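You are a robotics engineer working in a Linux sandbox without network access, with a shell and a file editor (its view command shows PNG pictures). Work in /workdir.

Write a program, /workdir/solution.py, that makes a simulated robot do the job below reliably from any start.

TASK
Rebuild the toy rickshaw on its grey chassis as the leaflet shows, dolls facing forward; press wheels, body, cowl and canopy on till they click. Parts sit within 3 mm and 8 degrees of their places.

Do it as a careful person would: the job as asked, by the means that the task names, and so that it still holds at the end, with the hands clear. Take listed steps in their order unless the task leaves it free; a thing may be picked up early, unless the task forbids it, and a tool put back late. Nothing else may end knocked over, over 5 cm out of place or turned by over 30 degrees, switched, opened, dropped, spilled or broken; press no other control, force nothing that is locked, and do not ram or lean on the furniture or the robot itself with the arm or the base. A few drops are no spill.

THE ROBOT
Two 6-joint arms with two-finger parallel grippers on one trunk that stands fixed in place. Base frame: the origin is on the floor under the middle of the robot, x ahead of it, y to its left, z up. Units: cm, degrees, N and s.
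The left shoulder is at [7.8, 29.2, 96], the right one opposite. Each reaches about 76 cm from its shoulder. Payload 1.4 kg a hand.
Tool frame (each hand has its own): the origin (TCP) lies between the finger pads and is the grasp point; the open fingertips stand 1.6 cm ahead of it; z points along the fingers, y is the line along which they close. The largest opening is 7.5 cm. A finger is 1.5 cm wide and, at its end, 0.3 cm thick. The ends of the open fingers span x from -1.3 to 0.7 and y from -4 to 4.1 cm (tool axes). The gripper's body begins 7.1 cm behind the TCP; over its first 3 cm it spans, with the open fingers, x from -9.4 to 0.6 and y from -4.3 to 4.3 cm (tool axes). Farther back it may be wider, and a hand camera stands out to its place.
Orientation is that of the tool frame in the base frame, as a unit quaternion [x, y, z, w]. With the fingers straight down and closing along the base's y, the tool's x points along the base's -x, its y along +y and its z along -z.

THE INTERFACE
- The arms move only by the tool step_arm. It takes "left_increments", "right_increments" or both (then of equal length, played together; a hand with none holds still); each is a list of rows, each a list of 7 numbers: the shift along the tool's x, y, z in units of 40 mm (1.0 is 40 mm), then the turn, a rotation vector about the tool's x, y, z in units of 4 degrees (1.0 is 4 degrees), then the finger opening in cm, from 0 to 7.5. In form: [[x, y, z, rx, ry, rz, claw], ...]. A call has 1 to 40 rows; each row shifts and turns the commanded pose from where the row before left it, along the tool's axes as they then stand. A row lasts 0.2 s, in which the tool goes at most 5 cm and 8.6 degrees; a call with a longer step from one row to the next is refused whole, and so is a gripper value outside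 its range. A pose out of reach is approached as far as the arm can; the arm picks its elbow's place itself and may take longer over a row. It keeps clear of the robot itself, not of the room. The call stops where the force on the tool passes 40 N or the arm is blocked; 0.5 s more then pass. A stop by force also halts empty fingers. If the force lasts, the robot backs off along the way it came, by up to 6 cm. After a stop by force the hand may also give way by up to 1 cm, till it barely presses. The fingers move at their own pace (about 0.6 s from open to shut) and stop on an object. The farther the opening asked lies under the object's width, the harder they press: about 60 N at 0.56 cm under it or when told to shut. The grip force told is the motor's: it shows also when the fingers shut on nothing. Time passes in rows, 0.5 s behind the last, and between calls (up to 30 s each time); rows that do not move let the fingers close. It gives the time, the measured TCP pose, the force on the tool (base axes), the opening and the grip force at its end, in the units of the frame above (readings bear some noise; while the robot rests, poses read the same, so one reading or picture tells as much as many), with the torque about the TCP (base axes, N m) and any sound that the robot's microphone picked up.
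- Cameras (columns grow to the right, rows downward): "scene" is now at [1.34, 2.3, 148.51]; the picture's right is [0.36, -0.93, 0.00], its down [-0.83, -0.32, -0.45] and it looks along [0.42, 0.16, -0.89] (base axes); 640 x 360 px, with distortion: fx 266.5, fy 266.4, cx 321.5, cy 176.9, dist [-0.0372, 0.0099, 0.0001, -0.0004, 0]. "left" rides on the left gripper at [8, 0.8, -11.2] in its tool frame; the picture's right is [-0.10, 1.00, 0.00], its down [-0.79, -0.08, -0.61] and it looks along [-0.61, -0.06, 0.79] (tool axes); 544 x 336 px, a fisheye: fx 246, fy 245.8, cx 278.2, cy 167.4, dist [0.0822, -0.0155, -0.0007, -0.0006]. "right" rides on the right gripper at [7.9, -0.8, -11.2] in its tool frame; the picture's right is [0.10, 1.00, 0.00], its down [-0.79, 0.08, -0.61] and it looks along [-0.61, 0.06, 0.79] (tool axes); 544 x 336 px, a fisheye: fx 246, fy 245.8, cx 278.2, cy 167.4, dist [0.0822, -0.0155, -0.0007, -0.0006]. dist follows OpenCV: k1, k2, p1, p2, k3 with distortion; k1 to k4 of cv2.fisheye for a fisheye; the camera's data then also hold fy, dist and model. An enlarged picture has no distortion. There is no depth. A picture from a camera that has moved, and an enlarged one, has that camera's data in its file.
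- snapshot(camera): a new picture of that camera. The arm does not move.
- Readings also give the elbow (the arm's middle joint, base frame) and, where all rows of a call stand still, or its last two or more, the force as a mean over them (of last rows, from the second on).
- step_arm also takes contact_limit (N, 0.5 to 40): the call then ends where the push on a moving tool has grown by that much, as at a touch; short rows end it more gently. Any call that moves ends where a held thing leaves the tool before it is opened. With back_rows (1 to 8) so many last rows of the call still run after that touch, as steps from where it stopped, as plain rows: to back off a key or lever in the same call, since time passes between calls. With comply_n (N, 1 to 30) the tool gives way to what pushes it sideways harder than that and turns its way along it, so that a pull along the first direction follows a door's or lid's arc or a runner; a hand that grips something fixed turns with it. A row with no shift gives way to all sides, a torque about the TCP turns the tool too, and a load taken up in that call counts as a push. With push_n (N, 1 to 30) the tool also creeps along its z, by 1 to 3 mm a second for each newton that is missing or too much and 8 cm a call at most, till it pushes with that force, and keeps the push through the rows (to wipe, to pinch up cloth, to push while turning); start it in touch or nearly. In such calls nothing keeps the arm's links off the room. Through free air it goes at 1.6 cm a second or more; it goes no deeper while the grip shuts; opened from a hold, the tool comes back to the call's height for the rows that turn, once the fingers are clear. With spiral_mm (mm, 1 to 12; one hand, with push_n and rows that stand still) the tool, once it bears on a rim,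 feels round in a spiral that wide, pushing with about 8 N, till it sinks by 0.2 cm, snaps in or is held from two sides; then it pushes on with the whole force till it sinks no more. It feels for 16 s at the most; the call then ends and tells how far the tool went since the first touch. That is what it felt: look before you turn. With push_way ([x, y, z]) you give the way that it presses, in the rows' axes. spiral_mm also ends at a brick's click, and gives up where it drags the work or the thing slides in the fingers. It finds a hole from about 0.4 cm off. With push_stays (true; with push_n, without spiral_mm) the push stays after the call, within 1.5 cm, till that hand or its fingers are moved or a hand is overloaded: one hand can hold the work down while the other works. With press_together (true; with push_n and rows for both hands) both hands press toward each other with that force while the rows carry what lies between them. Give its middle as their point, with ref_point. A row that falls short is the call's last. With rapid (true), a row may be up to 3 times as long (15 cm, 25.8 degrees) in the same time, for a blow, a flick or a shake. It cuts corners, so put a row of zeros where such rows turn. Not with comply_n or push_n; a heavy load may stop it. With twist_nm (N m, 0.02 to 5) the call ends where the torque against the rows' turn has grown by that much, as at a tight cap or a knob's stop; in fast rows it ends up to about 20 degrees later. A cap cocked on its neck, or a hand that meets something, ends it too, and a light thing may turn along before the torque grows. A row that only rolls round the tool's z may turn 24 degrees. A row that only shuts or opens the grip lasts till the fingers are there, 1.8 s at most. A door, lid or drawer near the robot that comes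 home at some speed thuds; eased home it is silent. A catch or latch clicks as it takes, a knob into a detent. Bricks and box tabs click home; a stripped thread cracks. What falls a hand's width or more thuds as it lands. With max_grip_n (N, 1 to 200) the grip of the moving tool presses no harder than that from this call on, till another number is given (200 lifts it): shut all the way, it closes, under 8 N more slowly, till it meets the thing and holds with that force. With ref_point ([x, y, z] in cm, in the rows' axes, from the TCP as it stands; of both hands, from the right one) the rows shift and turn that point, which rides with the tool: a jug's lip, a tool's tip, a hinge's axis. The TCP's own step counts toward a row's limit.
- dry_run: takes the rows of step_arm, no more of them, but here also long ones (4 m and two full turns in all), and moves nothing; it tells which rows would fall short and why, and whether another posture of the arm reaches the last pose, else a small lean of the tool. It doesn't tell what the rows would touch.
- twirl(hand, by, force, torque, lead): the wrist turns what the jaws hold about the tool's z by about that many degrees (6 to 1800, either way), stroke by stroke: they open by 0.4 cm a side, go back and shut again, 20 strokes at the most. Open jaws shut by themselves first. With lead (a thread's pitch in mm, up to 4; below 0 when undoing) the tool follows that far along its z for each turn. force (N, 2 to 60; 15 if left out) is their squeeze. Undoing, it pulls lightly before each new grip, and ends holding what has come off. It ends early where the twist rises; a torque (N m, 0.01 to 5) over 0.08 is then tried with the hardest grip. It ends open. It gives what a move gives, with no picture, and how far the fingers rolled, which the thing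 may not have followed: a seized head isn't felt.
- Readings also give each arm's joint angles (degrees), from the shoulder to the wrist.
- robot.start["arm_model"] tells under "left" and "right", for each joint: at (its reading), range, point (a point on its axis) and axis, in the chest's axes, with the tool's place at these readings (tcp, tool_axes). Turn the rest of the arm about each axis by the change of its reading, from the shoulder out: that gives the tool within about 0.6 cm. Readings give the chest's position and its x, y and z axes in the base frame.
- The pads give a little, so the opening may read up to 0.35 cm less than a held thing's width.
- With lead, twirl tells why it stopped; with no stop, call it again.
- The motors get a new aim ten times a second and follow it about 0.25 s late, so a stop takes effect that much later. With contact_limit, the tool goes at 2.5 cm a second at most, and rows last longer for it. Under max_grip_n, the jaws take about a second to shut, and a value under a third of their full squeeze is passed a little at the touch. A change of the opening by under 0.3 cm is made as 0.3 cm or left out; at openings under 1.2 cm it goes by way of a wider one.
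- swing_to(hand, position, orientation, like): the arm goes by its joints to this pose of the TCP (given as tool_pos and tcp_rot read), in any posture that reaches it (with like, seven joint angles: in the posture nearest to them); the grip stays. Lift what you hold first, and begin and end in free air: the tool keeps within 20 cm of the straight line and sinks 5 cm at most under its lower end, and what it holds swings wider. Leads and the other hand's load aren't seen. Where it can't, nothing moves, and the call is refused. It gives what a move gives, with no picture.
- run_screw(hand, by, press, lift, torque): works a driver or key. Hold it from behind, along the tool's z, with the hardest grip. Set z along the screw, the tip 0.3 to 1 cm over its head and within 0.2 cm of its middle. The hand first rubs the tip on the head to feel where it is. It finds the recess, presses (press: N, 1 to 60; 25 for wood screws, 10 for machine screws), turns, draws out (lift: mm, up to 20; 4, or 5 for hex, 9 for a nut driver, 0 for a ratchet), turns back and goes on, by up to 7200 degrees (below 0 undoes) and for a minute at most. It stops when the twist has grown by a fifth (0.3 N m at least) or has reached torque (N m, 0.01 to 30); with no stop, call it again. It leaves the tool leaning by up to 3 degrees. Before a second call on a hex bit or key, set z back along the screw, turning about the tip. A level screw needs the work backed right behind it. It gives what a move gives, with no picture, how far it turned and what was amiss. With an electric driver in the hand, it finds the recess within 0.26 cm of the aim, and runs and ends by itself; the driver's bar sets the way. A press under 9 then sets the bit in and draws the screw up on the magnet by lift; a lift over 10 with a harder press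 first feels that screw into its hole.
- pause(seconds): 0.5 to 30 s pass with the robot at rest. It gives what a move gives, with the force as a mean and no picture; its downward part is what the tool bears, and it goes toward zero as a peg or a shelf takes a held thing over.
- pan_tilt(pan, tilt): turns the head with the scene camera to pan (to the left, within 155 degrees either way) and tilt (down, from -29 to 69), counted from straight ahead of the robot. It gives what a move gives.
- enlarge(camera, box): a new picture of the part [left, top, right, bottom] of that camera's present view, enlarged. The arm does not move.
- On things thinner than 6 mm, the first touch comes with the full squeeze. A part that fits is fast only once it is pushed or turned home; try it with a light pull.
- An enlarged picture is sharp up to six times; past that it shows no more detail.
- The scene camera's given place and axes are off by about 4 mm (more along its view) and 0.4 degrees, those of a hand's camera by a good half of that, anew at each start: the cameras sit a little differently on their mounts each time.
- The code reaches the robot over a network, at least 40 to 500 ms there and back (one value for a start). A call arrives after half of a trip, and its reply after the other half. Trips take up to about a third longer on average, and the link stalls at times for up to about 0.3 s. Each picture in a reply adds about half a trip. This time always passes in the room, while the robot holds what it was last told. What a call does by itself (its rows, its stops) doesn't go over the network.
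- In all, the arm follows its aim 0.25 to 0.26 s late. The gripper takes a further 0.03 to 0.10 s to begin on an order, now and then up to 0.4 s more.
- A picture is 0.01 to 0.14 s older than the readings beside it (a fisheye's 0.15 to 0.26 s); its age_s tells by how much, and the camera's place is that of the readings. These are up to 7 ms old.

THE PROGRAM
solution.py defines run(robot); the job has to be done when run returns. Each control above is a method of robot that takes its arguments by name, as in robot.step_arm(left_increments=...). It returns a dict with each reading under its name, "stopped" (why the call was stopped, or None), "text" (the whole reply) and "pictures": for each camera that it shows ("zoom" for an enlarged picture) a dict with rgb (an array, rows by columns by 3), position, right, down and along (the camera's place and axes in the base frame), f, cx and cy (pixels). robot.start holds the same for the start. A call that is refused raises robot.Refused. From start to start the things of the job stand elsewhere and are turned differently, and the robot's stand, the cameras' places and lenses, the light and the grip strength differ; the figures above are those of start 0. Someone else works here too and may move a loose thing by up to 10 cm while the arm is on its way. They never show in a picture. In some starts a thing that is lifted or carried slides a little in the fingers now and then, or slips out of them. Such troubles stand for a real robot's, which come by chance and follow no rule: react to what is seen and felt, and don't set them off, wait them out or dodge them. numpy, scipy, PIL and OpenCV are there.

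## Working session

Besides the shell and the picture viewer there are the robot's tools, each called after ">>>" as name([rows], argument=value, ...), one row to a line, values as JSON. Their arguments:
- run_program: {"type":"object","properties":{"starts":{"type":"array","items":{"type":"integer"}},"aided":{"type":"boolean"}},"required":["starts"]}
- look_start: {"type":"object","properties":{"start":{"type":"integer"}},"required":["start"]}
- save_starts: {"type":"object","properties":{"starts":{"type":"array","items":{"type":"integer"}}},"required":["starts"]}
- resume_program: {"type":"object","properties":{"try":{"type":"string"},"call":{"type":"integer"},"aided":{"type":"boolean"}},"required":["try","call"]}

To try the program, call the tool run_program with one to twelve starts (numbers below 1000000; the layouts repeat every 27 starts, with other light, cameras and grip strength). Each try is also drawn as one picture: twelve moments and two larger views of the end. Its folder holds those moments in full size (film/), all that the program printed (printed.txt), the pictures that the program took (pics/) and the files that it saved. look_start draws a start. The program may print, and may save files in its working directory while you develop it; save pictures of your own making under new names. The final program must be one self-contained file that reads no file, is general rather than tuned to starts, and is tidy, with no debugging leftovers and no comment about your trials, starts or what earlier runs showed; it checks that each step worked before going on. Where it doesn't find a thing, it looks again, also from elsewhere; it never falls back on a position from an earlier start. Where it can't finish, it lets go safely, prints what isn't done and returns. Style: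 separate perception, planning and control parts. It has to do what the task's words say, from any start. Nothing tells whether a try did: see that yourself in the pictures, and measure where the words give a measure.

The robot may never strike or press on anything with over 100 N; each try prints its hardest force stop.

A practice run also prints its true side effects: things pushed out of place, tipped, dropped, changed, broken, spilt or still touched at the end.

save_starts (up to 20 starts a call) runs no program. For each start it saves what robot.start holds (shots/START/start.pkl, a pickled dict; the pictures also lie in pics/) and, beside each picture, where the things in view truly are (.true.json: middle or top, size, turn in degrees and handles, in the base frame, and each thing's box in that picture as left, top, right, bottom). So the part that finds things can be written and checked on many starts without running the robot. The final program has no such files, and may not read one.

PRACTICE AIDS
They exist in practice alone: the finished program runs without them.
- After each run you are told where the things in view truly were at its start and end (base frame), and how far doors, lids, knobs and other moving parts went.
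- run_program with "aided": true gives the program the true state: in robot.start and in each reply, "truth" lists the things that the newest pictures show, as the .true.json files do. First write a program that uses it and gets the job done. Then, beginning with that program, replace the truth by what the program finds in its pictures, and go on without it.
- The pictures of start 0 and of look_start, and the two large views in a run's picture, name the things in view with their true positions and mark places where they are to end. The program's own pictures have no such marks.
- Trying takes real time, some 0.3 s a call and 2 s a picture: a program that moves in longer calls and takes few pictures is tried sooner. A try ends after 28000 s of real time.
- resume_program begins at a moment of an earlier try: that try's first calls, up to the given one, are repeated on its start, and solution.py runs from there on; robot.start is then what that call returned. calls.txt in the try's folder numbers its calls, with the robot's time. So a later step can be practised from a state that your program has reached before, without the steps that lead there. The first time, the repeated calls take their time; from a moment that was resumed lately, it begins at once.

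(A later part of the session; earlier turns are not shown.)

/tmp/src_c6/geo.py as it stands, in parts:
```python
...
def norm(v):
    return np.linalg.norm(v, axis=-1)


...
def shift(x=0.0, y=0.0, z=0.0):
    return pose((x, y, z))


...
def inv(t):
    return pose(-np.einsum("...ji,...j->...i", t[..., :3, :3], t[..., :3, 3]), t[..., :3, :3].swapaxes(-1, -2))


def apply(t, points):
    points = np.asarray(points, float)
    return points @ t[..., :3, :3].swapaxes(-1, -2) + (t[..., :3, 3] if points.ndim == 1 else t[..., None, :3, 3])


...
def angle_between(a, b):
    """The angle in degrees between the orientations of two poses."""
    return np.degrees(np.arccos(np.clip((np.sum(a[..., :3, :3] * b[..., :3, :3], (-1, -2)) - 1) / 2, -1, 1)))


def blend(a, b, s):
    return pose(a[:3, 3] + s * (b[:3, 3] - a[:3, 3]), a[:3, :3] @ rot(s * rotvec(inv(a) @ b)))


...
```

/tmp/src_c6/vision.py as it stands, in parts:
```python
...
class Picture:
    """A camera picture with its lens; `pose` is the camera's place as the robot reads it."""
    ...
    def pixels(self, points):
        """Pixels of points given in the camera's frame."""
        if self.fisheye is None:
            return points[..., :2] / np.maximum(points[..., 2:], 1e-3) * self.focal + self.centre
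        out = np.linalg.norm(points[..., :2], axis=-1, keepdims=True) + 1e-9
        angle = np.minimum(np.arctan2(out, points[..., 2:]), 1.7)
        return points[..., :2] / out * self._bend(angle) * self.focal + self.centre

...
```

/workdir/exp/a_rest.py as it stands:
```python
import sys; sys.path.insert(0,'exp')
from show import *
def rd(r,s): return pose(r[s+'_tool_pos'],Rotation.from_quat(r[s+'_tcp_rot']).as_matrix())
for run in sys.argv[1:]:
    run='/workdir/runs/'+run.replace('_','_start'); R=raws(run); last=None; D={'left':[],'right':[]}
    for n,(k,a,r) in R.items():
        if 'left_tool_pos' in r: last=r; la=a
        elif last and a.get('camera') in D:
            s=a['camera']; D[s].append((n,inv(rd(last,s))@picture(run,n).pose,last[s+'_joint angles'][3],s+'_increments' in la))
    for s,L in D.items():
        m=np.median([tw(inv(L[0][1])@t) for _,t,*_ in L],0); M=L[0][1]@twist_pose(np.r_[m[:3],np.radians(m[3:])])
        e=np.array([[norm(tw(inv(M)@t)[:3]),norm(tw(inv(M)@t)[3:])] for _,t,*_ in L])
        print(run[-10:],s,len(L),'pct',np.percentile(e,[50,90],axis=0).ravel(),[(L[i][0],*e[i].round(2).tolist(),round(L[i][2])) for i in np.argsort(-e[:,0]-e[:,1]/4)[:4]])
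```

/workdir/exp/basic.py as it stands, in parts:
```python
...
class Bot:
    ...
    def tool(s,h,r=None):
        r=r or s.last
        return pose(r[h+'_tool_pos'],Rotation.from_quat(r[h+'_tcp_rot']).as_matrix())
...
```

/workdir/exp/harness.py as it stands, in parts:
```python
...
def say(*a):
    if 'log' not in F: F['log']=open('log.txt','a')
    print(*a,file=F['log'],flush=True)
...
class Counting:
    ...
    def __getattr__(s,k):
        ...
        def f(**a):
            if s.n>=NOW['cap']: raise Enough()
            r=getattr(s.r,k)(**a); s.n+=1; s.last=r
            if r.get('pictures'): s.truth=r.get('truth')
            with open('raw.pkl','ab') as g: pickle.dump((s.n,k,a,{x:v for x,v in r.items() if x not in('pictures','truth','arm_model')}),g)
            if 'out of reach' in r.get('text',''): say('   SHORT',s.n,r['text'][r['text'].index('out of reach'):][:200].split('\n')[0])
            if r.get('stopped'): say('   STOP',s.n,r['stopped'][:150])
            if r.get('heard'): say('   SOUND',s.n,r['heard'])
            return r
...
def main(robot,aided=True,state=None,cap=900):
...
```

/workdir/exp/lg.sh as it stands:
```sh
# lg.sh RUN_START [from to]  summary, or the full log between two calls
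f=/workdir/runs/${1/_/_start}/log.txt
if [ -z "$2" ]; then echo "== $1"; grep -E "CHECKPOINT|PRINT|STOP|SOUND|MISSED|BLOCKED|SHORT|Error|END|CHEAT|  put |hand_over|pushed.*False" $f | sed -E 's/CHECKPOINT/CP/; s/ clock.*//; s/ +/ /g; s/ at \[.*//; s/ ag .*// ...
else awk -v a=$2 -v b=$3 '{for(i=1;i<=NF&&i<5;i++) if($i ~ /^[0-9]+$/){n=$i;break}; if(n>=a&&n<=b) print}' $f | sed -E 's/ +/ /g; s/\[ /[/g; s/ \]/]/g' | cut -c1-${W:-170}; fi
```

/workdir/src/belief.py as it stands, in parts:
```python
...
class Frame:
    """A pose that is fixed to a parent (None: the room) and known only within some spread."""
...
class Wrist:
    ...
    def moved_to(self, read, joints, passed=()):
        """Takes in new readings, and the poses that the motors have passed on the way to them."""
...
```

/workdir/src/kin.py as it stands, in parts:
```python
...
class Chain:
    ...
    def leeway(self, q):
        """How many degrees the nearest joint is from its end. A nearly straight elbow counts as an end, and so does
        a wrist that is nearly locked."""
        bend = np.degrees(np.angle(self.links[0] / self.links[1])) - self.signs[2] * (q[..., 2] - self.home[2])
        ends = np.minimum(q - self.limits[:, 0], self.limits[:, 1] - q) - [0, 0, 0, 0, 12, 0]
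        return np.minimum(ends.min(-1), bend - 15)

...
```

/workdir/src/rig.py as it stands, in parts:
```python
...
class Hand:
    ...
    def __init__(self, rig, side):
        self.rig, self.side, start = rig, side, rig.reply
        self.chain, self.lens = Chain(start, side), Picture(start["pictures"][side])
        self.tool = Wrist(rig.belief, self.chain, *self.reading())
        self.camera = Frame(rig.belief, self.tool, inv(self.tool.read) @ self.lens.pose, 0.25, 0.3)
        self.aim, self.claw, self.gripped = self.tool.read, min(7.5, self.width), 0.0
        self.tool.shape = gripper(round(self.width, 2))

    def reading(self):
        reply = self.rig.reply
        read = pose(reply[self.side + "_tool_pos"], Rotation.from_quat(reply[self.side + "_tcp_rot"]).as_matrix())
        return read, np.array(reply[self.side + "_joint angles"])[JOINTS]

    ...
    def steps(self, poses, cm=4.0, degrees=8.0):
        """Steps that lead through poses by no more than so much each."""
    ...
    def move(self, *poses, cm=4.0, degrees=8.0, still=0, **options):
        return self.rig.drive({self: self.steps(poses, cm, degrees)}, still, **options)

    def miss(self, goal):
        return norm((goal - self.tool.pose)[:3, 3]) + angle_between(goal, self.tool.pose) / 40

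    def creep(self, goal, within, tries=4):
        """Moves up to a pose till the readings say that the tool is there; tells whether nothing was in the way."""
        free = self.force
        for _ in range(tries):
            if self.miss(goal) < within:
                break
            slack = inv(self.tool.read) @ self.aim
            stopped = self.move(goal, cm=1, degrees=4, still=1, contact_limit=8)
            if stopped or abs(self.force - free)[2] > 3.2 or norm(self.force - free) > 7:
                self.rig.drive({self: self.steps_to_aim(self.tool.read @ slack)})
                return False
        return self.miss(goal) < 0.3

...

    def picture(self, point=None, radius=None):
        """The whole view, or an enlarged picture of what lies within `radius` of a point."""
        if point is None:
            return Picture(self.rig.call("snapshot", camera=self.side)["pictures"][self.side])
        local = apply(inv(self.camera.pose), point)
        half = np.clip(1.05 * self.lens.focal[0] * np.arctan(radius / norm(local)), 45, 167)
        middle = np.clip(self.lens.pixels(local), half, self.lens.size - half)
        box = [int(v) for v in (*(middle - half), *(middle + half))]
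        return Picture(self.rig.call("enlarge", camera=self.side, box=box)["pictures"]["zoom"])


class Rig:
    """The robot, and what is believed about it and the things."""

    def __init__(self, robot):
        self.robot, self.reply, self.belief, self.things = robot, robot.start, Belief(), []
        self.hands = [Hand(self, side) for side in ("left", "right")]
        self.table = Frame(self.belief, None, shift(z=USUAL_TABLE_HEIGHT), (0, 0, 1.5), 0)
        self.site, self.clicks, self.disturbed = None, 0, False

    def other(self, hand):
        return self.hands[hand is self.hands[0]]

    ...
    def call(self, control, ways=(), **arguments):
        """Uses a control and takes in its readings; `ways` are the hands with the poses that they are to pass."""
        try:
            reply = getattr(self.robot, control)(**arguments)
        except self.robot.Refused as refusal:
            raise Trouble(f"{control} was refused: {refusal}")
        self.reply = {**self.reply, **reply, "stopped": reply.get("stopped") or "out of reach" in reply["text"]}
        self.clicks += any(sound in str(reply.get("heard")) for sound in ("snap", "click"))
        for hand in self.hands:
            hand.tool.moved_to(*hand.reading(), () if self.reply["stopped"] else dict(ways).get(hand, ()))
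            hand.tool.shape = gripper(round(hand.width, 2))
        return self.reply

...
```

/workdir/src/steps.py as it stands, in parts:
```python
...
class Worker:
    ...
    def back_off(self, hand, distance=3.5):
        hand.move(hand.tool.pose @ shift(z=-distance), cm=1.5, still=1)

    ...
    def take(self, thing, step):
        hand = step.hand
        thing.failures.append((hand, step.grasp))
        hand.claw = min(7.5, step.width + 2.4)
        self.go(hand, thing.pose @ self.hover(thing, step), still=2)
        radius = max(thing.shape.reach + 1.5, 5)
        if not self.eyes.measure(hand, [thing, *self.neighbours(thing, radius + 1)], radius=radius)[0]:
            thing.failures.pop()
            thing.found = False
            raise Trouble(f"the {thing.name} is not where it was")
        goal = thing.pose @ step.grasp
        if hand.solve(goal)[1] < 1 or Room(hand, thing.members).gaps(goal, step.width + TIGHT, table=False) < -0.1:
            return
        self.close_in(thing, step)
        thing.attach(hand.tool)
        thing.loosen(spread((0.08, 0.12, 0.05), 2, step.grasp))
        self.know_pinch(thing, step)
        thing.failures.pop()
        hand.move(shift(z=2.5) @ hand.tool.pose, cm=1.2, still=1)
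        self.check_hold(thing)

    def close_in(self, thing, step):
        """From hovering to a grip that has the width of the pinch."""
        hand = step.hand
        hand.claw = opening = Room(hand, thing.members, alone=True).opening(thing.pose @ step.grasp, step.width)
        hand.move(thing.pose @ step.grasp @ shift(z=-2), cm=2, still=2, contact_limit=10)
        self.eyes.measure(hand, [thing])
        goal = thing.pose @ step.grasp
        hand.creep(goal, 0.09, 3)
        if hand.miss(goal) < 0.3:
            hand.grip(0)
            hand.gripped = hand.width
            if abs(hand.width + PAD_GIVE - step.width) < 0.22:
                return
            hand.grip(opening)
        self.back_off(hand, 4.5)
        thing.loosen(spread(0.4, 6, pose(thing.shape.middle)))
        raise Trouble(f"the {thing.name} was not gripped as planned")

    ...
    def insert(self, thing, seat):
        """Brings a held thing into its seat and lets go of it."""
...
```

```bash
cd /workdir; python - <<'EOF'
def sub(f,a,b):
    s=open(f).read(); assert s.count(a)==1,(f,a,s.count(a)); open(f,'w').write(s.replace(a,b))
def between(f,a,b,new):
    s=open(f).read(); i=s.index(a); j=s.index(b,i) if b else len(s); open(f,'w').write(s[:i]+new+s[j:])
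sub('src/kin.py','np.minimum(ends.min(-1), bend - 15)','np.minimum(ends.min(-1), (bend * abs(bend) - 16 ** 2) / 75)')
sub('src/geo.py','def blend(','''def apart(a, b):
    """How far two poses of a tool are apart, in cm at its fingers' ends."""
    return norm((a - b)[..., :3, 3]) + angle_between(a, b) / 40


def blend(''')
f='src/rig.py'
sub(f,'''        self.camera = Frame(rig.belief, self.tool, inv(self.tool.read) @ self.lens.pose, 0.25, 0.3)
''','''        self.mount = inv(self.tool.read) @ self.lens.pose
        self.camera = Frame(rig.belief, self.tool, self.mount, 0.25, 0.3)
''')
sub(f,'return norm((goal - self.tool.pose)[:3, 3]) + angle_between(goal, self.tool.pose) / 40','return apart(goal, self.tool.pose)')
between(f,'    def picture(self','class Rig:','''    def picture(self, point=None, radius=None):
        """A picture taken at rest: the whole view, or what lies within `radius` of a point, enlarged."""
        for pauses in range(4):
            if pauses:
                self.rig.call("pause", seconds=0.5)
            picture, before = self._shoot(point, radius), self.tool.read
            self.tool.moved_to(picture.pose @ inv(self.mount), self.tool.joints)
            if apart(before, self.tool.read) < 0.075 and angle_between(before, self.tool.read) < 0.25:
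                break
        return picture

    def _shoot(self, point, radius):
        if point is None:
            return Picture(self.rig.call("snapshot", camera=self.side)["pictures"][self.side])
        local = apply(inv(self.camera.pose), point)
        half = np.clip(1.05 * self.lens.focal[0] * np.arctan(radius / norm(local)), 45, 167)
        middle = np.clip(self.lens.pixels(local), half, self.lens.size - half)
        box = [int(v) for v in (*(middle - half), *(middle + half))]
        return Picture(self.rig.call("enlarge", camera=self.side, box=box)["pictures"]["zoom"])


''')
sub(f,'''        for hand in self.hands:
            hand.tool.moved_to(*hand.reading(), ()''','''        for hand in self.hands if "left_tool_pos" in reply else ():
            hand.tool.moved_to(*hand.reading(), ()''')
f='src/steps.py'
s=open(f).read().replace('still=2','still=3'); open(f,'w').write(s)
sub(f,'hand.creep(goal, 0.09, 3)','hand.creep(goal, 0.1, 5)')
sub(f,'if hand.miss(goal) < 0.3:','if hand.miss(goal) < 0.35:')
sub(f,'hand.move(shift(z=2.5) @ hand.tool.pose, cm=1.2, still=1)','hand.move(shift(z=2.5) @ hand.tool.pose, cm=1.2, still=3)')
sub(f,'shift(z=-distance), cm=1.5, still=1)','shift(z=-distance), cm=1.5, still=3)')
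sub('src/rig.py','degrees=4, still=1, contact_limit=8','degrees=4, still=2, contact_limit=8')
s=open('src/job.py').read().replace('still=2','still=3'); open('src/job.py','w').write(s)
sub('exp/harness.py',"            if r.get('heard'):","            if k=='pause': say('   PAUSE',s.n)\n            if r.get('heard'):")
EOF
cat > /tmp/stub.py <<'EOF'
import sys
sys.path.insert(0,'/workdir/exp')
import harness
def run(robot): harness.main(robot)
EOF
cp /tmp/stub.py solution.py; bash exp/fk.sh | grep -v "rickshaw is built" | cut -c1-260
```

```text
0 [34. 14.] 0 mem 223 cpu 26 sim 450 calls 249 pics 152 tR:ch tL:wheel tL:wheel pR:ch tR:ch tL:wheel tL:wheel pR:ch tL:body tL:cowl tL:seat tL:bench tR:hb hL:hb tR:drv pR:drv tR:drv tL:pas tR:can tR:su 
1 [39.  4.] -80 mem 239 cpu 21 sim 460 calls 254 pics 152 tR:ch tL:wheel tL:wheel pR:ch tR:ch tL:wheel tL:wheel pR:ch tL:body tR:cowl tR:seat tL:bench tR:hb hL:hb tR:drv tL:pas pL:pas tL:pas tR:can tR:su 
2 [39. 21.] 80 mem 282 cpu 27 sim 505 calls 272 pics 162 tL:ch pL:ch tR:ch tL:wheel tL:wheel pR:ch tR:ch tL:wheel tL:wheel pR:ch tL:ch pL:ch tL:body tL:cowl tL:seat tL:bench tR:hb hL:hb hR:hb tR:drv tL:pas tR:can tR:su 
3 [45.  7.] -120 mem 282 cpu 23 sim 479 calls 277 pics 157 tR:ch tL:wheel tL:wheel pR:ch tR:ch tL:wheel tL:wheel pR:ch tL:ch pL:ch tL:body tR:cowl tR:seat tL:bench tR:hb tR:drv pR:drv tL:drv tL:pas pL:pas tL:pas tR:can tR:su 
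4 [27.  5.] -100 mem 282 cpu 23 sim 474 calls 259 pics 152 tL:ch pL:ch tR:ch tL:wheel tL:wheel pR:ch tR:ch tL:wheel tL:wheel pR:ch tL:body tR:cowl tR:seat tL:bench tR:hb tR:drv pR:drv tL:drv tL:pas tR:can tR:su 
5 [43. 13.] -180 mem 282 cpu 28 sim 526 calls 294 pics 164 tR:ch tL:wheel tL:wheel pR:ch tR:ch tL:wheel tL:wheel pR:ch tL:ch pL:ch tL:body tL:cowl tR:seat tL:bench tR:hb pR:hb tR:hb tR:drv tR:drv tR:drv pR:drv tL:drv tL:pas pL:pas tL:pas tR:can tL:su 
6 [34.  8.] 160 mem 286 cpu 27 sim 458 calls 240 pics 150 tR:ch tL:wheel tL:wheel pR:ch tR:ch tL:wheel tL:wheel pR:ch tL:body tR:cowl tR:seat tL:bench tR:hb hL:hb tR:drv tL:pas tR:can tR:su tR:su tR:su tR:su 
7 [38.  8.] -60 mem 291 cpu 21 sim 436 calls 244 pics 147 tR:ch tL:wheel tL:wheel pR:ch tR:ch tL:wheel tL:wheel pR:ch tL:body tR:cowl tR:seat tL:bench tR:hb tR:drv pR:drv tR:drv tL:pas tR:can tR:su 
8 [35.  9.] 60 mem 298 cpu 20 sim 434 calls 240 pics 147 tL:ch pL:ch tR:ch tL:wheel tL:wheel pR:ch tR:ch tL:wheel tL:wheel pR:ch tL:body tL:cowl tL:seat tL:bench tR:hb tR:drv tL:pas tR:can tR:su 
9 [37.  6.] -180 mem 229 cpu 21 sim 440 calls 244 pics 147 tL:ch pL:ch tR:ch tL:wheel tL:wheel pR:ch tR:ch tL:wheel tL:wheel pR:ch tL:body tR:cowl tR:seat tL:bench tR:hb tR:drv tL:pas tR:can tR:su 
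10 [37.  5.] -40 mem 242 cpu 20 sim 441 calls 245 pics 147 tL:ch pL:ch tR:ch tL:wheel tL:wheel pR:ch tR:ch tL:wheel tL:wheel pR:ch tL:body tR:cowl tR:seat tL:bench tR:hb tR:drv tL:pas tR:can tR:su 
11 [34.  7.] 160 mem 257 cpu 22 sim 474 calls 262 pics 152 tL:ch pL:ch tR:ch tL:wheel tL:wheel pR:ch tR:ch tL:wheel tL:wheel pR:ch tL:body tR:cowl tR:seat tL:bench tR:hb tR:drv pR:drv tR:drv tL:pas tR:can tR:su 
12 [38.  8.] -180 mem 258 cpu 19 sim 398 calls 226 pics 137 tL:ch pL:ch tR:ch tL:wheel tL:wheel pR:ch tR:ch tL:wheel tL:wheel pR:ch tL:body tR:cowl tR:seat tL:bench tR:hb tR:drv tL:pas tR:can TROUBLE no grasp of the su will do
13 [37.  6.] -40 mem 269 cpu 21 sim 435 calls 245 pics 147 tR:ch tL:wheel tL:wheel pR:ch tR:ch tL:wheel tL:wheel pR:ch tL:body tR:cowl tR:seat tL:bench tR:hb tR:drv pR:drv tL:drv tL:pas tR:can tR:su 
14 [37.  3.] -60 mem 275 cpu 26 sim 457 calls 261 pics 152 tR:ch tL:wheel tL:wheel pR:ch tR:ch tL:wheel tL:wheel pR:ch tL:body tR:cowl tR:seat tL:bench tR:can pR:can tR:hb pR:hb tR:hb tR:drv tL:pas tL:can tR:su 
15 [42. 10.] 180 mem 279 cpu 22 sim 433 calls 248 pics 130 tL:ch pL:ch tR:ch tL:wheel tL:wheel pR:ch tR:ch tL:wheel tL:wheel pR:ch tL:ch pL:ch tL:body tL:cowl tR:seat tL:bench tR:hb tR:drv pR:drv tL:drv tL:pas pL:pas tL:pas TROUBLE the left hand has no free wa
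16 [33.  6.] -180 mem 288 cpu 24 sim 432 calls 248 pics 152 tR:ch tL:wheel tL:wheel pR:ch tR:ch tL:wheel tL:wheel pR:ch tL:body tR:cowl tR:seat tL:bench tR:hb hL:hb tR:drv pR:drv tL:drv tL:pas tR:can tR:su 
```

>>> run_program(starts=[0,7,11,13], aided=true)

```text
start 0: the program ran to its end; ended at 804 s after 732 calls; force stops 0; side effects: none; picture: runs/026_start0/film.png
truly, at the start (base frame, cm): rickshaw chassis middle [34.5, 14.9, 75.0], turned -17.0 degrees; rear bench middle [48.3, 48.0, 76.4], turned -82.0 degrees; passenger doll middle [49.4, 40.1, 76.4], turned -82.0 degrees; driver seat middle [39.2, 0.0, 76.0], turned -91.0 degrees; driver doll middle [34.3, -22.9, 76.4], turned 77.0 degrees; handlebar middle [52.2, -5.7, 74.9], turned -90.0 degrees; toy suitcase middle [43.2, -23.0, 75.2], turned 90.0 degrees; rickshaw wheel middle [36.7, 57.9, 74.9], turned -82.0 degrees; rickshaw wheel middle [37.7, 51.0, 74.9], turned -82.0 degrees; rickshaw wheel middle [38.7, 44.0, 74.9], turned -82.0 degrees; rickshaw wheel middle [39.8, 37.1, 74.9], turned -82.0 degrees; rear body middle [46.8, 57.5, 76.0], turned -82.0 degrees; front cowl middle [49.4, -1.5, 75.7], turned -91.0 degrees; rickshaw canopy middle [49.1, -17.0, 77.6], turned -91.0 degrees; white parts tray middle [44.2, -11.2, 74.8], turned -91.0 degrees; cream parts tray middle [44.0, 48.4, 74.7], turned -82.0 degrees
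truly, at the end (base frame, cm): rickshaw chassis middle [33.2, 13.9, 76.0], turned 0.0 degrees; rear bench middle [27.6, 13.9, 79.1], turned 0.0 degrees; passenger doll middle [49.4, 40.1, 76.4], turned -82.0 degrees; driver seat middle [34.3, 13.9, 77.8], turned 0.0 degrees; driver doll middle [34.3, -22.9, 76.4], turned 77.0 degrees; handlebar middle [52.2, -5.7, 74.9], turned -90.0 degrees; toy suitcase middle [43.2, -23.0, 75.2], turned 90.0 degrees; rickshaw wheel middle [40.3, 13.0, 75.7], turned -178.0 degrees; rickshaw wheel middle [28.5, 10.8, 75.7], turned -180.0 degrees; rear body middle [29.0, 13.9, 77.8], turned 0.0 degrees; front cowl middle [38.7, 13.9, 77.6], turned 0.0 degrees; rickshaw canopy middle [49.1, -17.0, 77.6], turned -91.0 degrees; cream parts tray middle [44.0, 48.4, 74.7], turned -82.0 degrees; white parts tray middle [44.2, -11.2, 74.8], turned -91.0 degrees

start 7: the program ran to its end; ended at 1045 s after 900 calls; force stops 0; side effects: none; picture: runs/026_start7/film.png
truly, at the start (base frame, cm): rickshaw chassis middle [39.2, 6.1, 75.0], turned 8.0 degrees; rear bench middle [55.3, 34.5, 76.4], turned -94.0 degrees; passenger doll middle [54.8, 26.5, 76.4], turned -94.0 degrees; driver seat middle [44.4, -10.3, 76.0], turned -93.0 degrees; driver doll middle [39.1, -23.0, 76.4], turned -106.0 degrees; handlebar middle [43.7, -35.7, 75.7], turned -55.0 degrees; toy suitcase middle [41.9, -28.2, 75.2], turned 96.0 degrees; rickshaw wheel middle [46.0, 46.6, 74.9], turned -94.0 degrees; rickshaw wheel middle [45.6, 39.7, 74.9], turned -94.0 degrees; rickshaw wheel middle [45.1, 32.7, 74.9], turned -94.0 degrees; rickshaw wheel middle [44.7, 25.7, 74.9], turned -94.0 degrees; rear body middle [55.9, 44.1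, 76.0], turned -94.0 degrees; front cowl middle [54.5, -12.2, 75.7], turned -93.0 degrees; rickshaw canopy middle [52.9, -23.8, 77.6], turned 58.0 degrees; white parts tray middle [48.9, -21.7, 74.8], turned -93.0 degrees; cream parts tray middle [51.2, 35.8, 74.7], turned -94.0 degrees
truly, at the end (base frame, cm): rickshaw chassis middle [36.2, 7.2, 76.0], turned -61.0 degrees; rear bench middle [33.4, 12.2, 79.1], turned -61.0 degrees; passenger doll middle [54.8, 26.5, 76.4], turned -94.0 degrees; driver seat middle [36.7, 6.2, 77.8], turned -61.0 degrees; driver doll middle [36.8, 6.0, 80.2], turned -60.0 degrees; handlebar middle [38.0, 4.1, 79.4], turned -61.0 degrees; toy suitcase middle [41.9, -28.2, 75.2], turned 96.0 degrees; rickshaw wheel middle [40.5, 1.5, 75.7], turned -66.0 degrees; rickshaw wheel middle [31.3, 9.8, 75.7], turned 119.0 degrees; rickshaw wheel middle [36.6, 12.8, 75.7], turned -64.0 degrees; rickshaw wheel middle [38.8, 0.5, 75.7], turned 119.0 degrees; rear body middle [34.2, 10.8, 77.8], turned -61.0 degrees; front cowl middle [38.9, 2.4, 77.6], turned -61.0 degrees; rickshaw canopy middle [52.8, -23.8, 77.6], turned 58.0 degrees; white parts tray middle [48.9, -21.7, 74.8], turned -93.0 degrees; cream parts tray middle [51.2, 35.8, 74.7], turned -94.0 degrees

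start 11: the program ran to its end; ended at 1072 s after 900 calls; force stops 0; side effects: auto bar is still touched; picture: runs/026_start11/film.png
truly, at the start (base frame, cm): rickshaw chassis middle [48.7, 5.6, 75.0], turned -26.0 degrees; rear bench middle [50.5, 34.2, 76.4], turned -81.0 degrees; passenger doll middle [51.7, 26.3, 76.4], turned -81.0 degrees; driver seat middle [37.2, -8.7, 76.0], turned -93.0 degrees; driver doll middle [33.5, -24.5, 76.4], turned -76.0 degrees; handlebar middle [57.1, -30.1, 75.3], turned 20.0 degrees; toy suitcase middle [37.1, -31.6, 75.2], turned -151.0 degrees; rickshaw wheel middle [38.8, 44.1, 74.9], turned -81.0 degrees; rickshaw wheel middle [39.9, 37.2, 74.9], turned -81.0 degrees; rickshaw wheel middle [41.0, 30.2, 74.9], turned -81.0 degrees; rickshaw wheel middle [42.1, 23.3, 74.9], turned -81.0 degrees; rear body middle [49.0, 43.8, 76.0], turned -81.0 degrees; front cowl middle [47.4, -10.5, 75.7], turned -93.0 degrees; rickshaw canopy middle [46.5, -26.1, 77.6], turned -93.0 degrees; white parts tray middle [41.8, -20.1, 74.8], turned -93.0 degrees; cream parts tray middle [46.2, 34.6, 74.7], turned -81.0 degrees
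truly, at the end (base frame, cm): rickshaw chassis middle [35.4, 9.2, 76.0], turned 146.0 degrees; rear bench middle [40.1, 6.0, 79.1], turned 146.0 degrees; passenger doll middle [51.7, 26.3, 76.4], turned -81.0 degrees; driver seat middle [34.5, 9.8, 77.8], turned 146.0 degrees; driver doll middle [33.5, -24.5, 76.4], turned -76.0 degrees; handlebar middle [32.5, 11.1, 80.7], turned 146.0 degrees; toy suitcase middle [37.1, -31.6, 75.2], turned -151.0 degrees; rickshaw wheel middle [30.1, 13.9, 75.7], turned -34.0 degrees; rickshaw wheel middle [29.0, 12.3, 75.7], turned 146.0 degrees; rickshaw wheel middle [41.1, 9.1, 75.7], turned 146.0 degrees; rickshaw wheel middle [37.6, 4.0, 75.7], turned 143.0 degrees; rear body middle [38.9, 6.8, 77.8], turned 146.0 degrees; front cowl middle [30.8, 12.2, 77.6], turned 146.0 degrees; rickshaw canopy middle [46.5, -26.1, 77.6], turned -93.0 degrees; cream parts tray middle [46.2, 34.6, 74.7], turned -81.0 degrees; white parts tray middle [41.8, -20.1, 74.8], turned -93.0 degrees

start 13: the program ran to its end; ended at 818 s after 900 calls; force stops 0; side effects: auto body is still touched; picture: runs/026_start13/film.png
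truly, at the start (base frame, cm): rickshaw chassis middle [42.0, 6.2, 75.0], turned -96.0 degrees; rear bench middle [53.5, 32.8, 76.4], turned -87.0 degrees; passenger doll middle [53.9, 24.8, 76.4], turned -87.0 degrees; driver seat middle [41.9, -10.2, 76.0], turned -89.0 degrees; driver doll middle [59.8, -21.1, 76.0], turned 38.0 degrees; handlebar middle [44.9, -16.3, 75.7], turned 158.0 degrees; toy suitcase middle [42.1, -31.4, 75.2], turned -89.0 degrees; rickshaw wheel middle [43.0, 43.8, 74.9], turned -87.0 degrees; rickshaw wheel middle [43.3, 36.8, 74.9], turned -87.0 degrees; rickshaw wheel middle [43.6, 29.8, 74.9], turned -87.0 degrees; rickshaw wheel middle [43.9, 22.8, 74.9], turned -87.0 degrees; rear body middle [53.1, 42.4, 76.0], turned -87.0 degrees; front cowl middle [52.2, -11.4, 75.7], turned -89.0 degrees; rickshaw canopy middle [53.2, -30.0, 77.5], turned 4.0 degrees; white parts tray middle [47.2, -21.3, 74.8], turned -89.0 degrees; cream parts tray middle [49.3, 33.6, 74.7], turned -87.0 degrees
truly, at the end (base frame, cm): rickshaw chassis middle [37.3, 6.2, 76.0], turned 139.0 degrees; rear bench middle [53.5, 32.8, 76.4], turned -87.0 degrees; passenger doll middle [53.9, 24.8, 76.4], turned -87.0 degrees; driver seat middle [41.9, -10.2, 76.0], turned -89.0 degrees; handlebar middle [44.9, -16.3, 75.7], turned 158.0 degrees; rickshaw wheel middle [32.6, 11.6, 75.7], turned 139.0 degrees; rickshaw wheel middle [31.3, 10.1, 75.7], turned -41.0 degrees; rickshaw wheel middle [42.9, 5.5, 75.7], turned -41.0 degrees; rickshaw wheel middle [38.9, 0.8, 75.7], turned -41.0 degrees; rear body middle [40.5, 3.7, 79.7], turned 139.0 degrees; front cowl middle [52.2, -11.4, 75.7], turned -89.0 degrees; rickshaw canopy middle [53.2, -30.0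, 77.5], turned 4.0 degrees; white parts tray middle [47.2, -21.3, 74.8], turned -89.0 degrees; cream parts tray middle [49.3, 33.6, 74.7], turned -87.0 degrees; rickshaw leaflet middle [72.7, -19.3, 87.3], turned -89.0 degrees
```

```bash
cd /workdir; for s in 0 7 11 13; do W=60 L=330 bash exp/lg.sh 026_$s; done
```

```text
== 026_0

CP look_around call 0
CP mount_wheel_1 call 2 | SOUND 80 snap
CP mount_wheel_2 call 84 | SOUND 143 snap
CP mount_wheel_3 call 147 | put 147 chassis right w 5.0 | SOUND 240 snap
CP mount_wheel_4 call 244 | see 290 r wheel MISSED | SOUND 312 snap
CP stand_the_chassis_on_its_wheels call 316 | put 316 chassis right w 5.0
CP mount_the_body call 327 | BLOCKED 386 left [ 0.24 0. -0.15 -0.31 0.49 0.02] [-0.3 0.3 | BLOCKED 419 left [ 0.27 -0.08 -0.07 0.3 0.8 0.14] [ 3.1 -0. | SOUND 460 snap
CP mount_the_cowl call 464 | see 469 l handlebar MISSED | SOUND 517 snap
CP mount_the_seat call 521
CP mount_the_bench call 575
CP mount_the_handlebar call 656 | see 664 r handlebar MISSED |!! 664  the handlebar is not where it was
CP mount_the_handlebar call 664 | CHEAT find {'name': 'handlebar', 'centre': [52.2, -5.7, 74. | see 675 r handlebar MISSED |!! 675  the handlebar is not where it was
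CP mount_the_handlebar call 675 | CHEAT find {'name': 'handlebar', 'centre': [52.2, -5.7, 74. | see 686 r handlebar MISSED |!! 686  the handlebar is not where it was
CP mount_the_handlebar call 686 | CHEAT find {'name': 'handlebar', 'centre': [52.2, -5.7, 74. | see 697 r handlebar MISSED |!! 697  the handlebar is not where it was
CP mount_the_handlebar call 697 | CHEAT find {'name': 'handlebar', 'centre': [52.2, -5.7, 74. | see 708 r handlebar MISSED |!! 708  the handlebar is not where it was
CP mount_the_handlebar call 708 | CHEAT find {'name': 'handlebar', 'centre': [52.2, -5.7, 74. | see 719 r handlebar MISSED |!! 719  the handlebar is not where it was
CP mount_the_handlebar call 719 | CHEAT find {'name': 'handlebar', 'centre': [52.2, -5.7, 74. | see 730 r handlebar MISSED |!! 730  the handlebar is not where it was |!! 732 Not done: mount the handlebar, mount the driver, moun |END 732 803.4 56

== 026_7

CP look_around call 0
CP mount_wheel_1 call 2 | BLOCKED 8 right [-0.03 -0.02 -0.14 0.26 0.21 -0.12] [-0.2 1 | see 13 l wheel MISSED |!! 13  the wheel is not where it was
CP mount_wheel_1 call 13 | CHEAT find {'name': 'rickshaw wheel', 'centre': [45.1, 32.7 | SOUND 57 snap
CP mount_wheel_2 call 61 | see 63 l wheel MISSED |!! 63  the wheel is not where it was
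CP mount_wheel_2 call 63 | CHEAT find {'name': 'rickshaw wheel', 'centre': [45.6, 39.7 | SOUND 124 snap
CP mount_wheel_3 call 128 | put 128 chassis right w 4.99 | see 171 l wheel MISSED |!! 171  the wheel is not where it was
CP mount_wheel_3 call 171 | CHEAT find {'name': 'rickshaw wheel', 'centre': [46.0, 46.6 | SOUND 242 snap
CP mount_wheel_4 call 246 | see 248 l wheel MISSED |!! 248  the wheel is not where it was
CP mount_wheel_4 call 248 | CHEAT find {'name': 'rickshaw wheel', 'centre': [53.0, 30.4 | SOUND 320 snap
CP stand_the_chassis_on_its_wheels call 324 | put 324 chassis right w 4.99
CP mount_the_body call 347 | BLOCKED 393 left [ 0.11 -0.09 -0.21 -0.2 -0.16 0.04] [ 1.5  | SOUND 448 snap
CP mount_the_cowl call 452 | SOUND 535 snap
CP mount_the_seat call 539
CP mount_the_bench call 645
CP mount_the_handlebar call 704 | pushed 761 False
CP mount_the_driver call 800 | put 809 driver right w 1.77 | see 852 r seat MISSED |!! 900 ENOUGH |END 900 1044.4 66

== 026_11

CP look_around call 0
CP mount_wheel_1 call 2 | BLOCKED 8 left [-0.05 0.05 -0.15 0.11 0.09 0.19] [-1.3 0.3  | put 11 chassis left w 5.01 | see 25 r chassis MISSED |!! 25  the chassis is not where it was
CP mount_wheel_1 call 25 | CHEAT find {'name': 'rickshaw chassis', 'centre': [34.0, 7. | SOUND 96 snap
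CP mount_wheel_2 call 100 | SOUND 155 snap
CP mount_wheel_3 call 159 | put 159 chassis right w 5.01 | SHORT 182 out of reach, approached as far as the arm can: r |!! 182  the right hand was stopped on its way
CP mount_wheel_3 call 182 | SHORT 183 out of reach, approached as far as the arm can: r |!! 183  the right hand was stopped on its way
CP mount_wheel_3 call 183 | SHORT 184 out of reach, approached as far as the arm can: r |!! 184  the right hand was stopped on its way
CP mount_wheel_3 call 184 | SHORT 185 out of reach, approached as far as the arm can: r |!! 185  the right hand was stopped on its way
CP mount_wheel_3 call 185 | SOUND 266 snap
CP mount_wheel_4 call 270 | SOUND 335 snap
CP stand_the_chassis_on_its_wheels call 339 | put 339 chassis right w 5.01
CP mount_the_body call 362 | SOUND 439 snap
CP mount_the_cowl call 443 | SOUND 502 snap
CP mount_the_seat call 506
CP mount_the_bench call 557
CP mount_the_handlebar call 661 | pushed 720 False | pushed 748 False | pushed 800 False | pushed 827 False | pushed 855 False | pushed 885 False |!! 886  the handlebar does not go home
CP mount_the_handlebar call 886 |!! 900 ENOUGH |END 900 1072.2 64

== 026_13

CP look_around call 0
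CP mount_wheel_1 call 2 | SOUND 90 snap
CP mount_wheel_2 call 94 | pushed 142 False | SOUND 167 snap
CP mount_wheel_3 call 171 | put 171 chassis right w 4.99 | pushed 294 False | SOUND 359 snap
CP mount_wheel_4 call 363 | SOUND 439 snap
CP stand_the_chassis_on_its_wheels call 443 | put 443 chassis right w 5.02
CP mount_the_body call 452 | see 454 l body MISSED |!! 454  the body is not where it was
CP mount_the_body call 454 | CHEAT find {'name': 'rear body', 'centre': [44.6, 40.5, 76. | BLOCKED 534 left [-0. -0.03 -0.22 -0. 0.38 -0.11] [ 0.9 -0. | STOP 557 stopped in row 3 (left hand): the force on the too | BLOCKED 558 left [-0.08 -0.03 -0.28 -0.14 -0.52 -0.33] [ 0. | BLOCKED 589 left [ 0.04 0.01 -0.32 0.02 0.28 0.07] [-
CP mount_the_body call 733 | BLOCKED 780 left [-0.05 -0.08 -0.23 0.3 0.19 0.09] [-1.7 1. | BLOCKED 819 left [ 0.06 0.01 -0.21 -0. -0.65 -0. ] [ 1.5 -1 | STOP 848 stopped in row 3 (left hand): the force on the too | BLOCKED 849 left [ 0.03 0.02 -0.26 -0.08 -0.16 -0.14] [ 0.  | BLOCKED 894 left [-0.17 0.02 -0.31 0.16 0.1 0.16] [-0
```

```bash
cd /workdir; for s in 0 7 11 13; do echo $s pauses $(grep -c PAUSE runs/026_start$s/log.txt) pics $(grep -c enlarge runs/026_start$s/calls.txt) steps $(grep -c step_arm runs/026_start$s/calls.txt); done; python exp/a_rest.py 026_0 026_13; bash exp/lg.sh 026_0 84 146 | grep -v PAUSE; grep -h SEATED runs/026_start{0,7,11}/log.txt | grep -v wheel | sed -E 's/ +/ /g; s/truth.*rel/rel/'
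```

```text
0 pauses 146 pics 257 steps 323
7 pauses 176 pics 310 steps 410
11 pauses 172 pics 304 steps 420
13 pauses 218 pics 355 steps 326
026_start0 left 65 pct [0.04 0.07 0.06 0.11] [(498, 0.08, 0.11, 119), (272, 0.08, 0.1, 108), (584, 0.05, 0.12, 80), (471, 0.05, 0.13, 51)]
026_start0 right 196 pct [0.05 0.09 0.09 0.14] [(7, 0.21, 0.12, 39), (9, 0.21, 0.12, 39), (13, 0.21, 0.12, 39), (11, 0.2, 0.12, 39)]
26_start13 left 129 pct [0.04 0.09 0.06 0.14] [(754, 0.1, 0.03, 68), (600, 0.08, 0.08, 67), (381, 0.06, 0.14, 116), (147, 0.07, 0.13, 98)]
26_start13 right 225 pct [0.04 0.06 0.14 0.21] [(73, 0.16, 0.24, 113), (71, 0.16, 0.23, 113), (303, 0.16, 0.21, 109), (56, 0.16, 0.22, 113)]
 SEATED 84 wheel seen [0.15 -0.19 -0.2 -1.96 1.45 1.25] truth ([44.6, 17.9, 82.2], -112.0, 27) ([50.0, 17.1, 79.4], 14.0, 64) rel 
CHECKPOINT mount_wheel_2 call 84 clock 88.7 cpu 6
 take 84 wheel left w 3.4 at [0. 0.27 0.25] z [0. 0. -1.] x [0. -1. 0.] 
 see 86 l wheel ag 0.97 ext 13 sur 0.7 [0.08 -0.11 0.11 0.17 -0.12 0.03]
 see 88 l wheel ag 0.97 ext 13 sur 1.6 [-0.08 -0.01 -0. 0.31 -0.17 0.13]
 grip 93 left 0 -> 3.31 59.9 [0.1 -0.5 -0.5]
 see 95 l wheel ag 0.97 ext 11 sur 0.5 [-0.02 0.02 -0.02 0.61 0.26 -0.21]
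 see 103 r chassis ag 0.77 0.77 0.77 ext 43 sur 0.2 [0. 0. -0.01 -0.03 -0.08 0.03]
 see 105 l chassis ag 0.87 ext 12 sur 1.8 [0.41 0.49 -0.31 0.71 -0.53 -0.18]
 see 105 l wheel ag 0.96 ext 11 sur 0.3 [0. 0.01 -0.03 0.18 0.06 0.07]
 see 112 r chassis ag 0.76 0.76 0.75 ext 19 sur 0.3 [-0. -0. 0.01 -0.04 -0. -0.]
 see 112 r wheel ag 0.83 0.86 0.87 ext 9 sur 1.6 [0.07 0.09 0.1 -0.91 0.22 0.03]
 see 114 l chassis ag 0.86 ext 11 sur 0.9 [-0.05 0.01 0.05 0.13 0.05 -0.]
 see 114 l wheel ag 0.95 ext 11 sur 0.3 [-0. 0. -0.01 0.09 0.01 -0.01]
 see 121 r chassis ag 0.83 0.83 0.83 ext 18 sur 0.4 [-0. 0. 0. -0.03 -0.01 0.01]
 see 121 r wheel ag 0.82 0.90 0.91 ext 6 sur 0.4 [0.01 0. 0.02 -0.15 -0.02 -0.02]
 push 125 wheel off [0.01 0.2 1.11 0.29 0.13 -0.19]
 126 [0.04 0.14 0.96 0.08 0.05 -0.26] F [0.24 1.11 1.21]
 127 [-0.01 -0.07 0.89 0. 0.13 -0.05] F [-0.27 1.43 0.15]
 128 [-0.06 -0.02 0.88 0.2 0.26 -0.05] F [-0.59 2.31 0.58]
 129 [0.02 -0. 0.68 0.44 0.62 -0.32] F [-0.2 2.14 0.78]
 130 [0. 0.04 0.32 0.95 0.54 -0.12] F [0.29 1.82 1.12]
 131 [0.04 0.08 0.1 0.28 0.11 -0.35] F [0.08 0.61 1.84]
 132 [-0.02 0.06 0.08 0.74 0.03 -0.11] F [-0.94 -0.57 2.8]
 133 [0.04 0.04 0.12 1. 0.43 -0.24] F [0.29 2.38 2.65]
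 134 [0.04 0.04 -0.01 1.25 0.9 0.01] F [-0.36 1.92 3.28]
 135 [0.04 0.07 -0.05 1.19 0.65 0.02] F [-0.51 0.84 3.74]
 136 [0.08 0.08 -0.15 1.37 0.79 -0.2] F [-0.4 2.73 6.3]
 137 [0.07 0.09 -0.24 2. 1.21 -0.33] F [-1.25 2.39 6.28]
 138 [0.01 0.04 -0.3 1.59 0.98 0.15] F [-0.06 1.39 6.73]
 139 [0.07 0.04 -0.39 1.56 1.13 0.09] F [-1.25 1.73 8.99]
 140 [0.11 0.12 -0.58 1.57 1.61 -0.3] F [-1.67 2.7 9.51]
 141 [0.01 0.1 -0.63 1.66 1.46 0.05] F [-0.98 1.4 12.18]
 142 [-0.04 0.14 -0.78 2.06 1.35 0.1] F [-0.94 1.16 12.39]
 SOUND 143 snap
 143 [0.1 0.22 -0.85 1.73 1.65 -0.16] F [-2.23 2.51 16.34]
 144 [0.4 0.27 -0.2 3.1 2.04 -0.56] F [-4.05 2.66 5.83]
 pushed 144 True
 grip 146 left 4.4 -> 4.41 0.0 [0.5 0.8 -0.5]
 SEATED 464 body seen [-0.38 0.01 -0.06 -0.26 1.02 0.39] rel [3.64 0.1 2.5 ]
 SEATED 521 cowl seen [ 0.11 -0.01 0.04 0.49 -0. -0.52] rel [11.87 0.08 2.16]
 SEATED 575 seat seen [-0. -0.03 -0. 0.28 0.09 0.22] rel [8.86 0. 1.2 ]
 SEATED 656 bench seen [ 0.02 0.01 0. -0.12 -0.21 0.39] rel [2.39 0. 2.08]
 SEATED 452 body seen [-0.19 0.12 0.1 0.42 0.83 0.08] rel [ 3.49 -0.04 2.3 ]
 SEATED 539 cowl seen [-0.37 -0.02 0.08 0.1 1.53 0.37] rel [11.72 -0.05 2.36]
 SEATED 645 seat seen [-0.01 -0.03 0. 0.1 -0.1 -0.03] rel [8.78 0. 1.2 ]
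 SEATED 704 bench seen [-0.02 0.01 0. 0.04 0.03 0.22] rel [ 2.26 -0.02 2.08]
 SEATED 800 handlebar seen [ 0.02 -0.03 0.03 0.07 0.29 -0.23] rel [11.15 -0.02 3.95]
 SEATED 900 driver seen [ 0.12 0.05 -0.06 0.37 0.28 0.37] rel [ 8.95 -0.06 3.16]
 SEATED 443 body seen [ 0.01 -0.03 -0.04 -0.17 -0.25 -0.06] rel [3.56 0. 2.4 ]
 SEATED 506 cowl seen [ 0.15 0.05 0.02 -0.33 -0.22 -0.16] rel [11.74 -0.04 2.26]
 SEATED 557 seat seen [-0.02 0.02 0. -0.08 0.04 -0.13] rel [ 8.83 -0.02 1.2 ]
 SEATED 661 bench seen [-0.01 -0.02 0. 0.11 0.34 -0.05] rel [ 2.33 -0.03 2.08]
```

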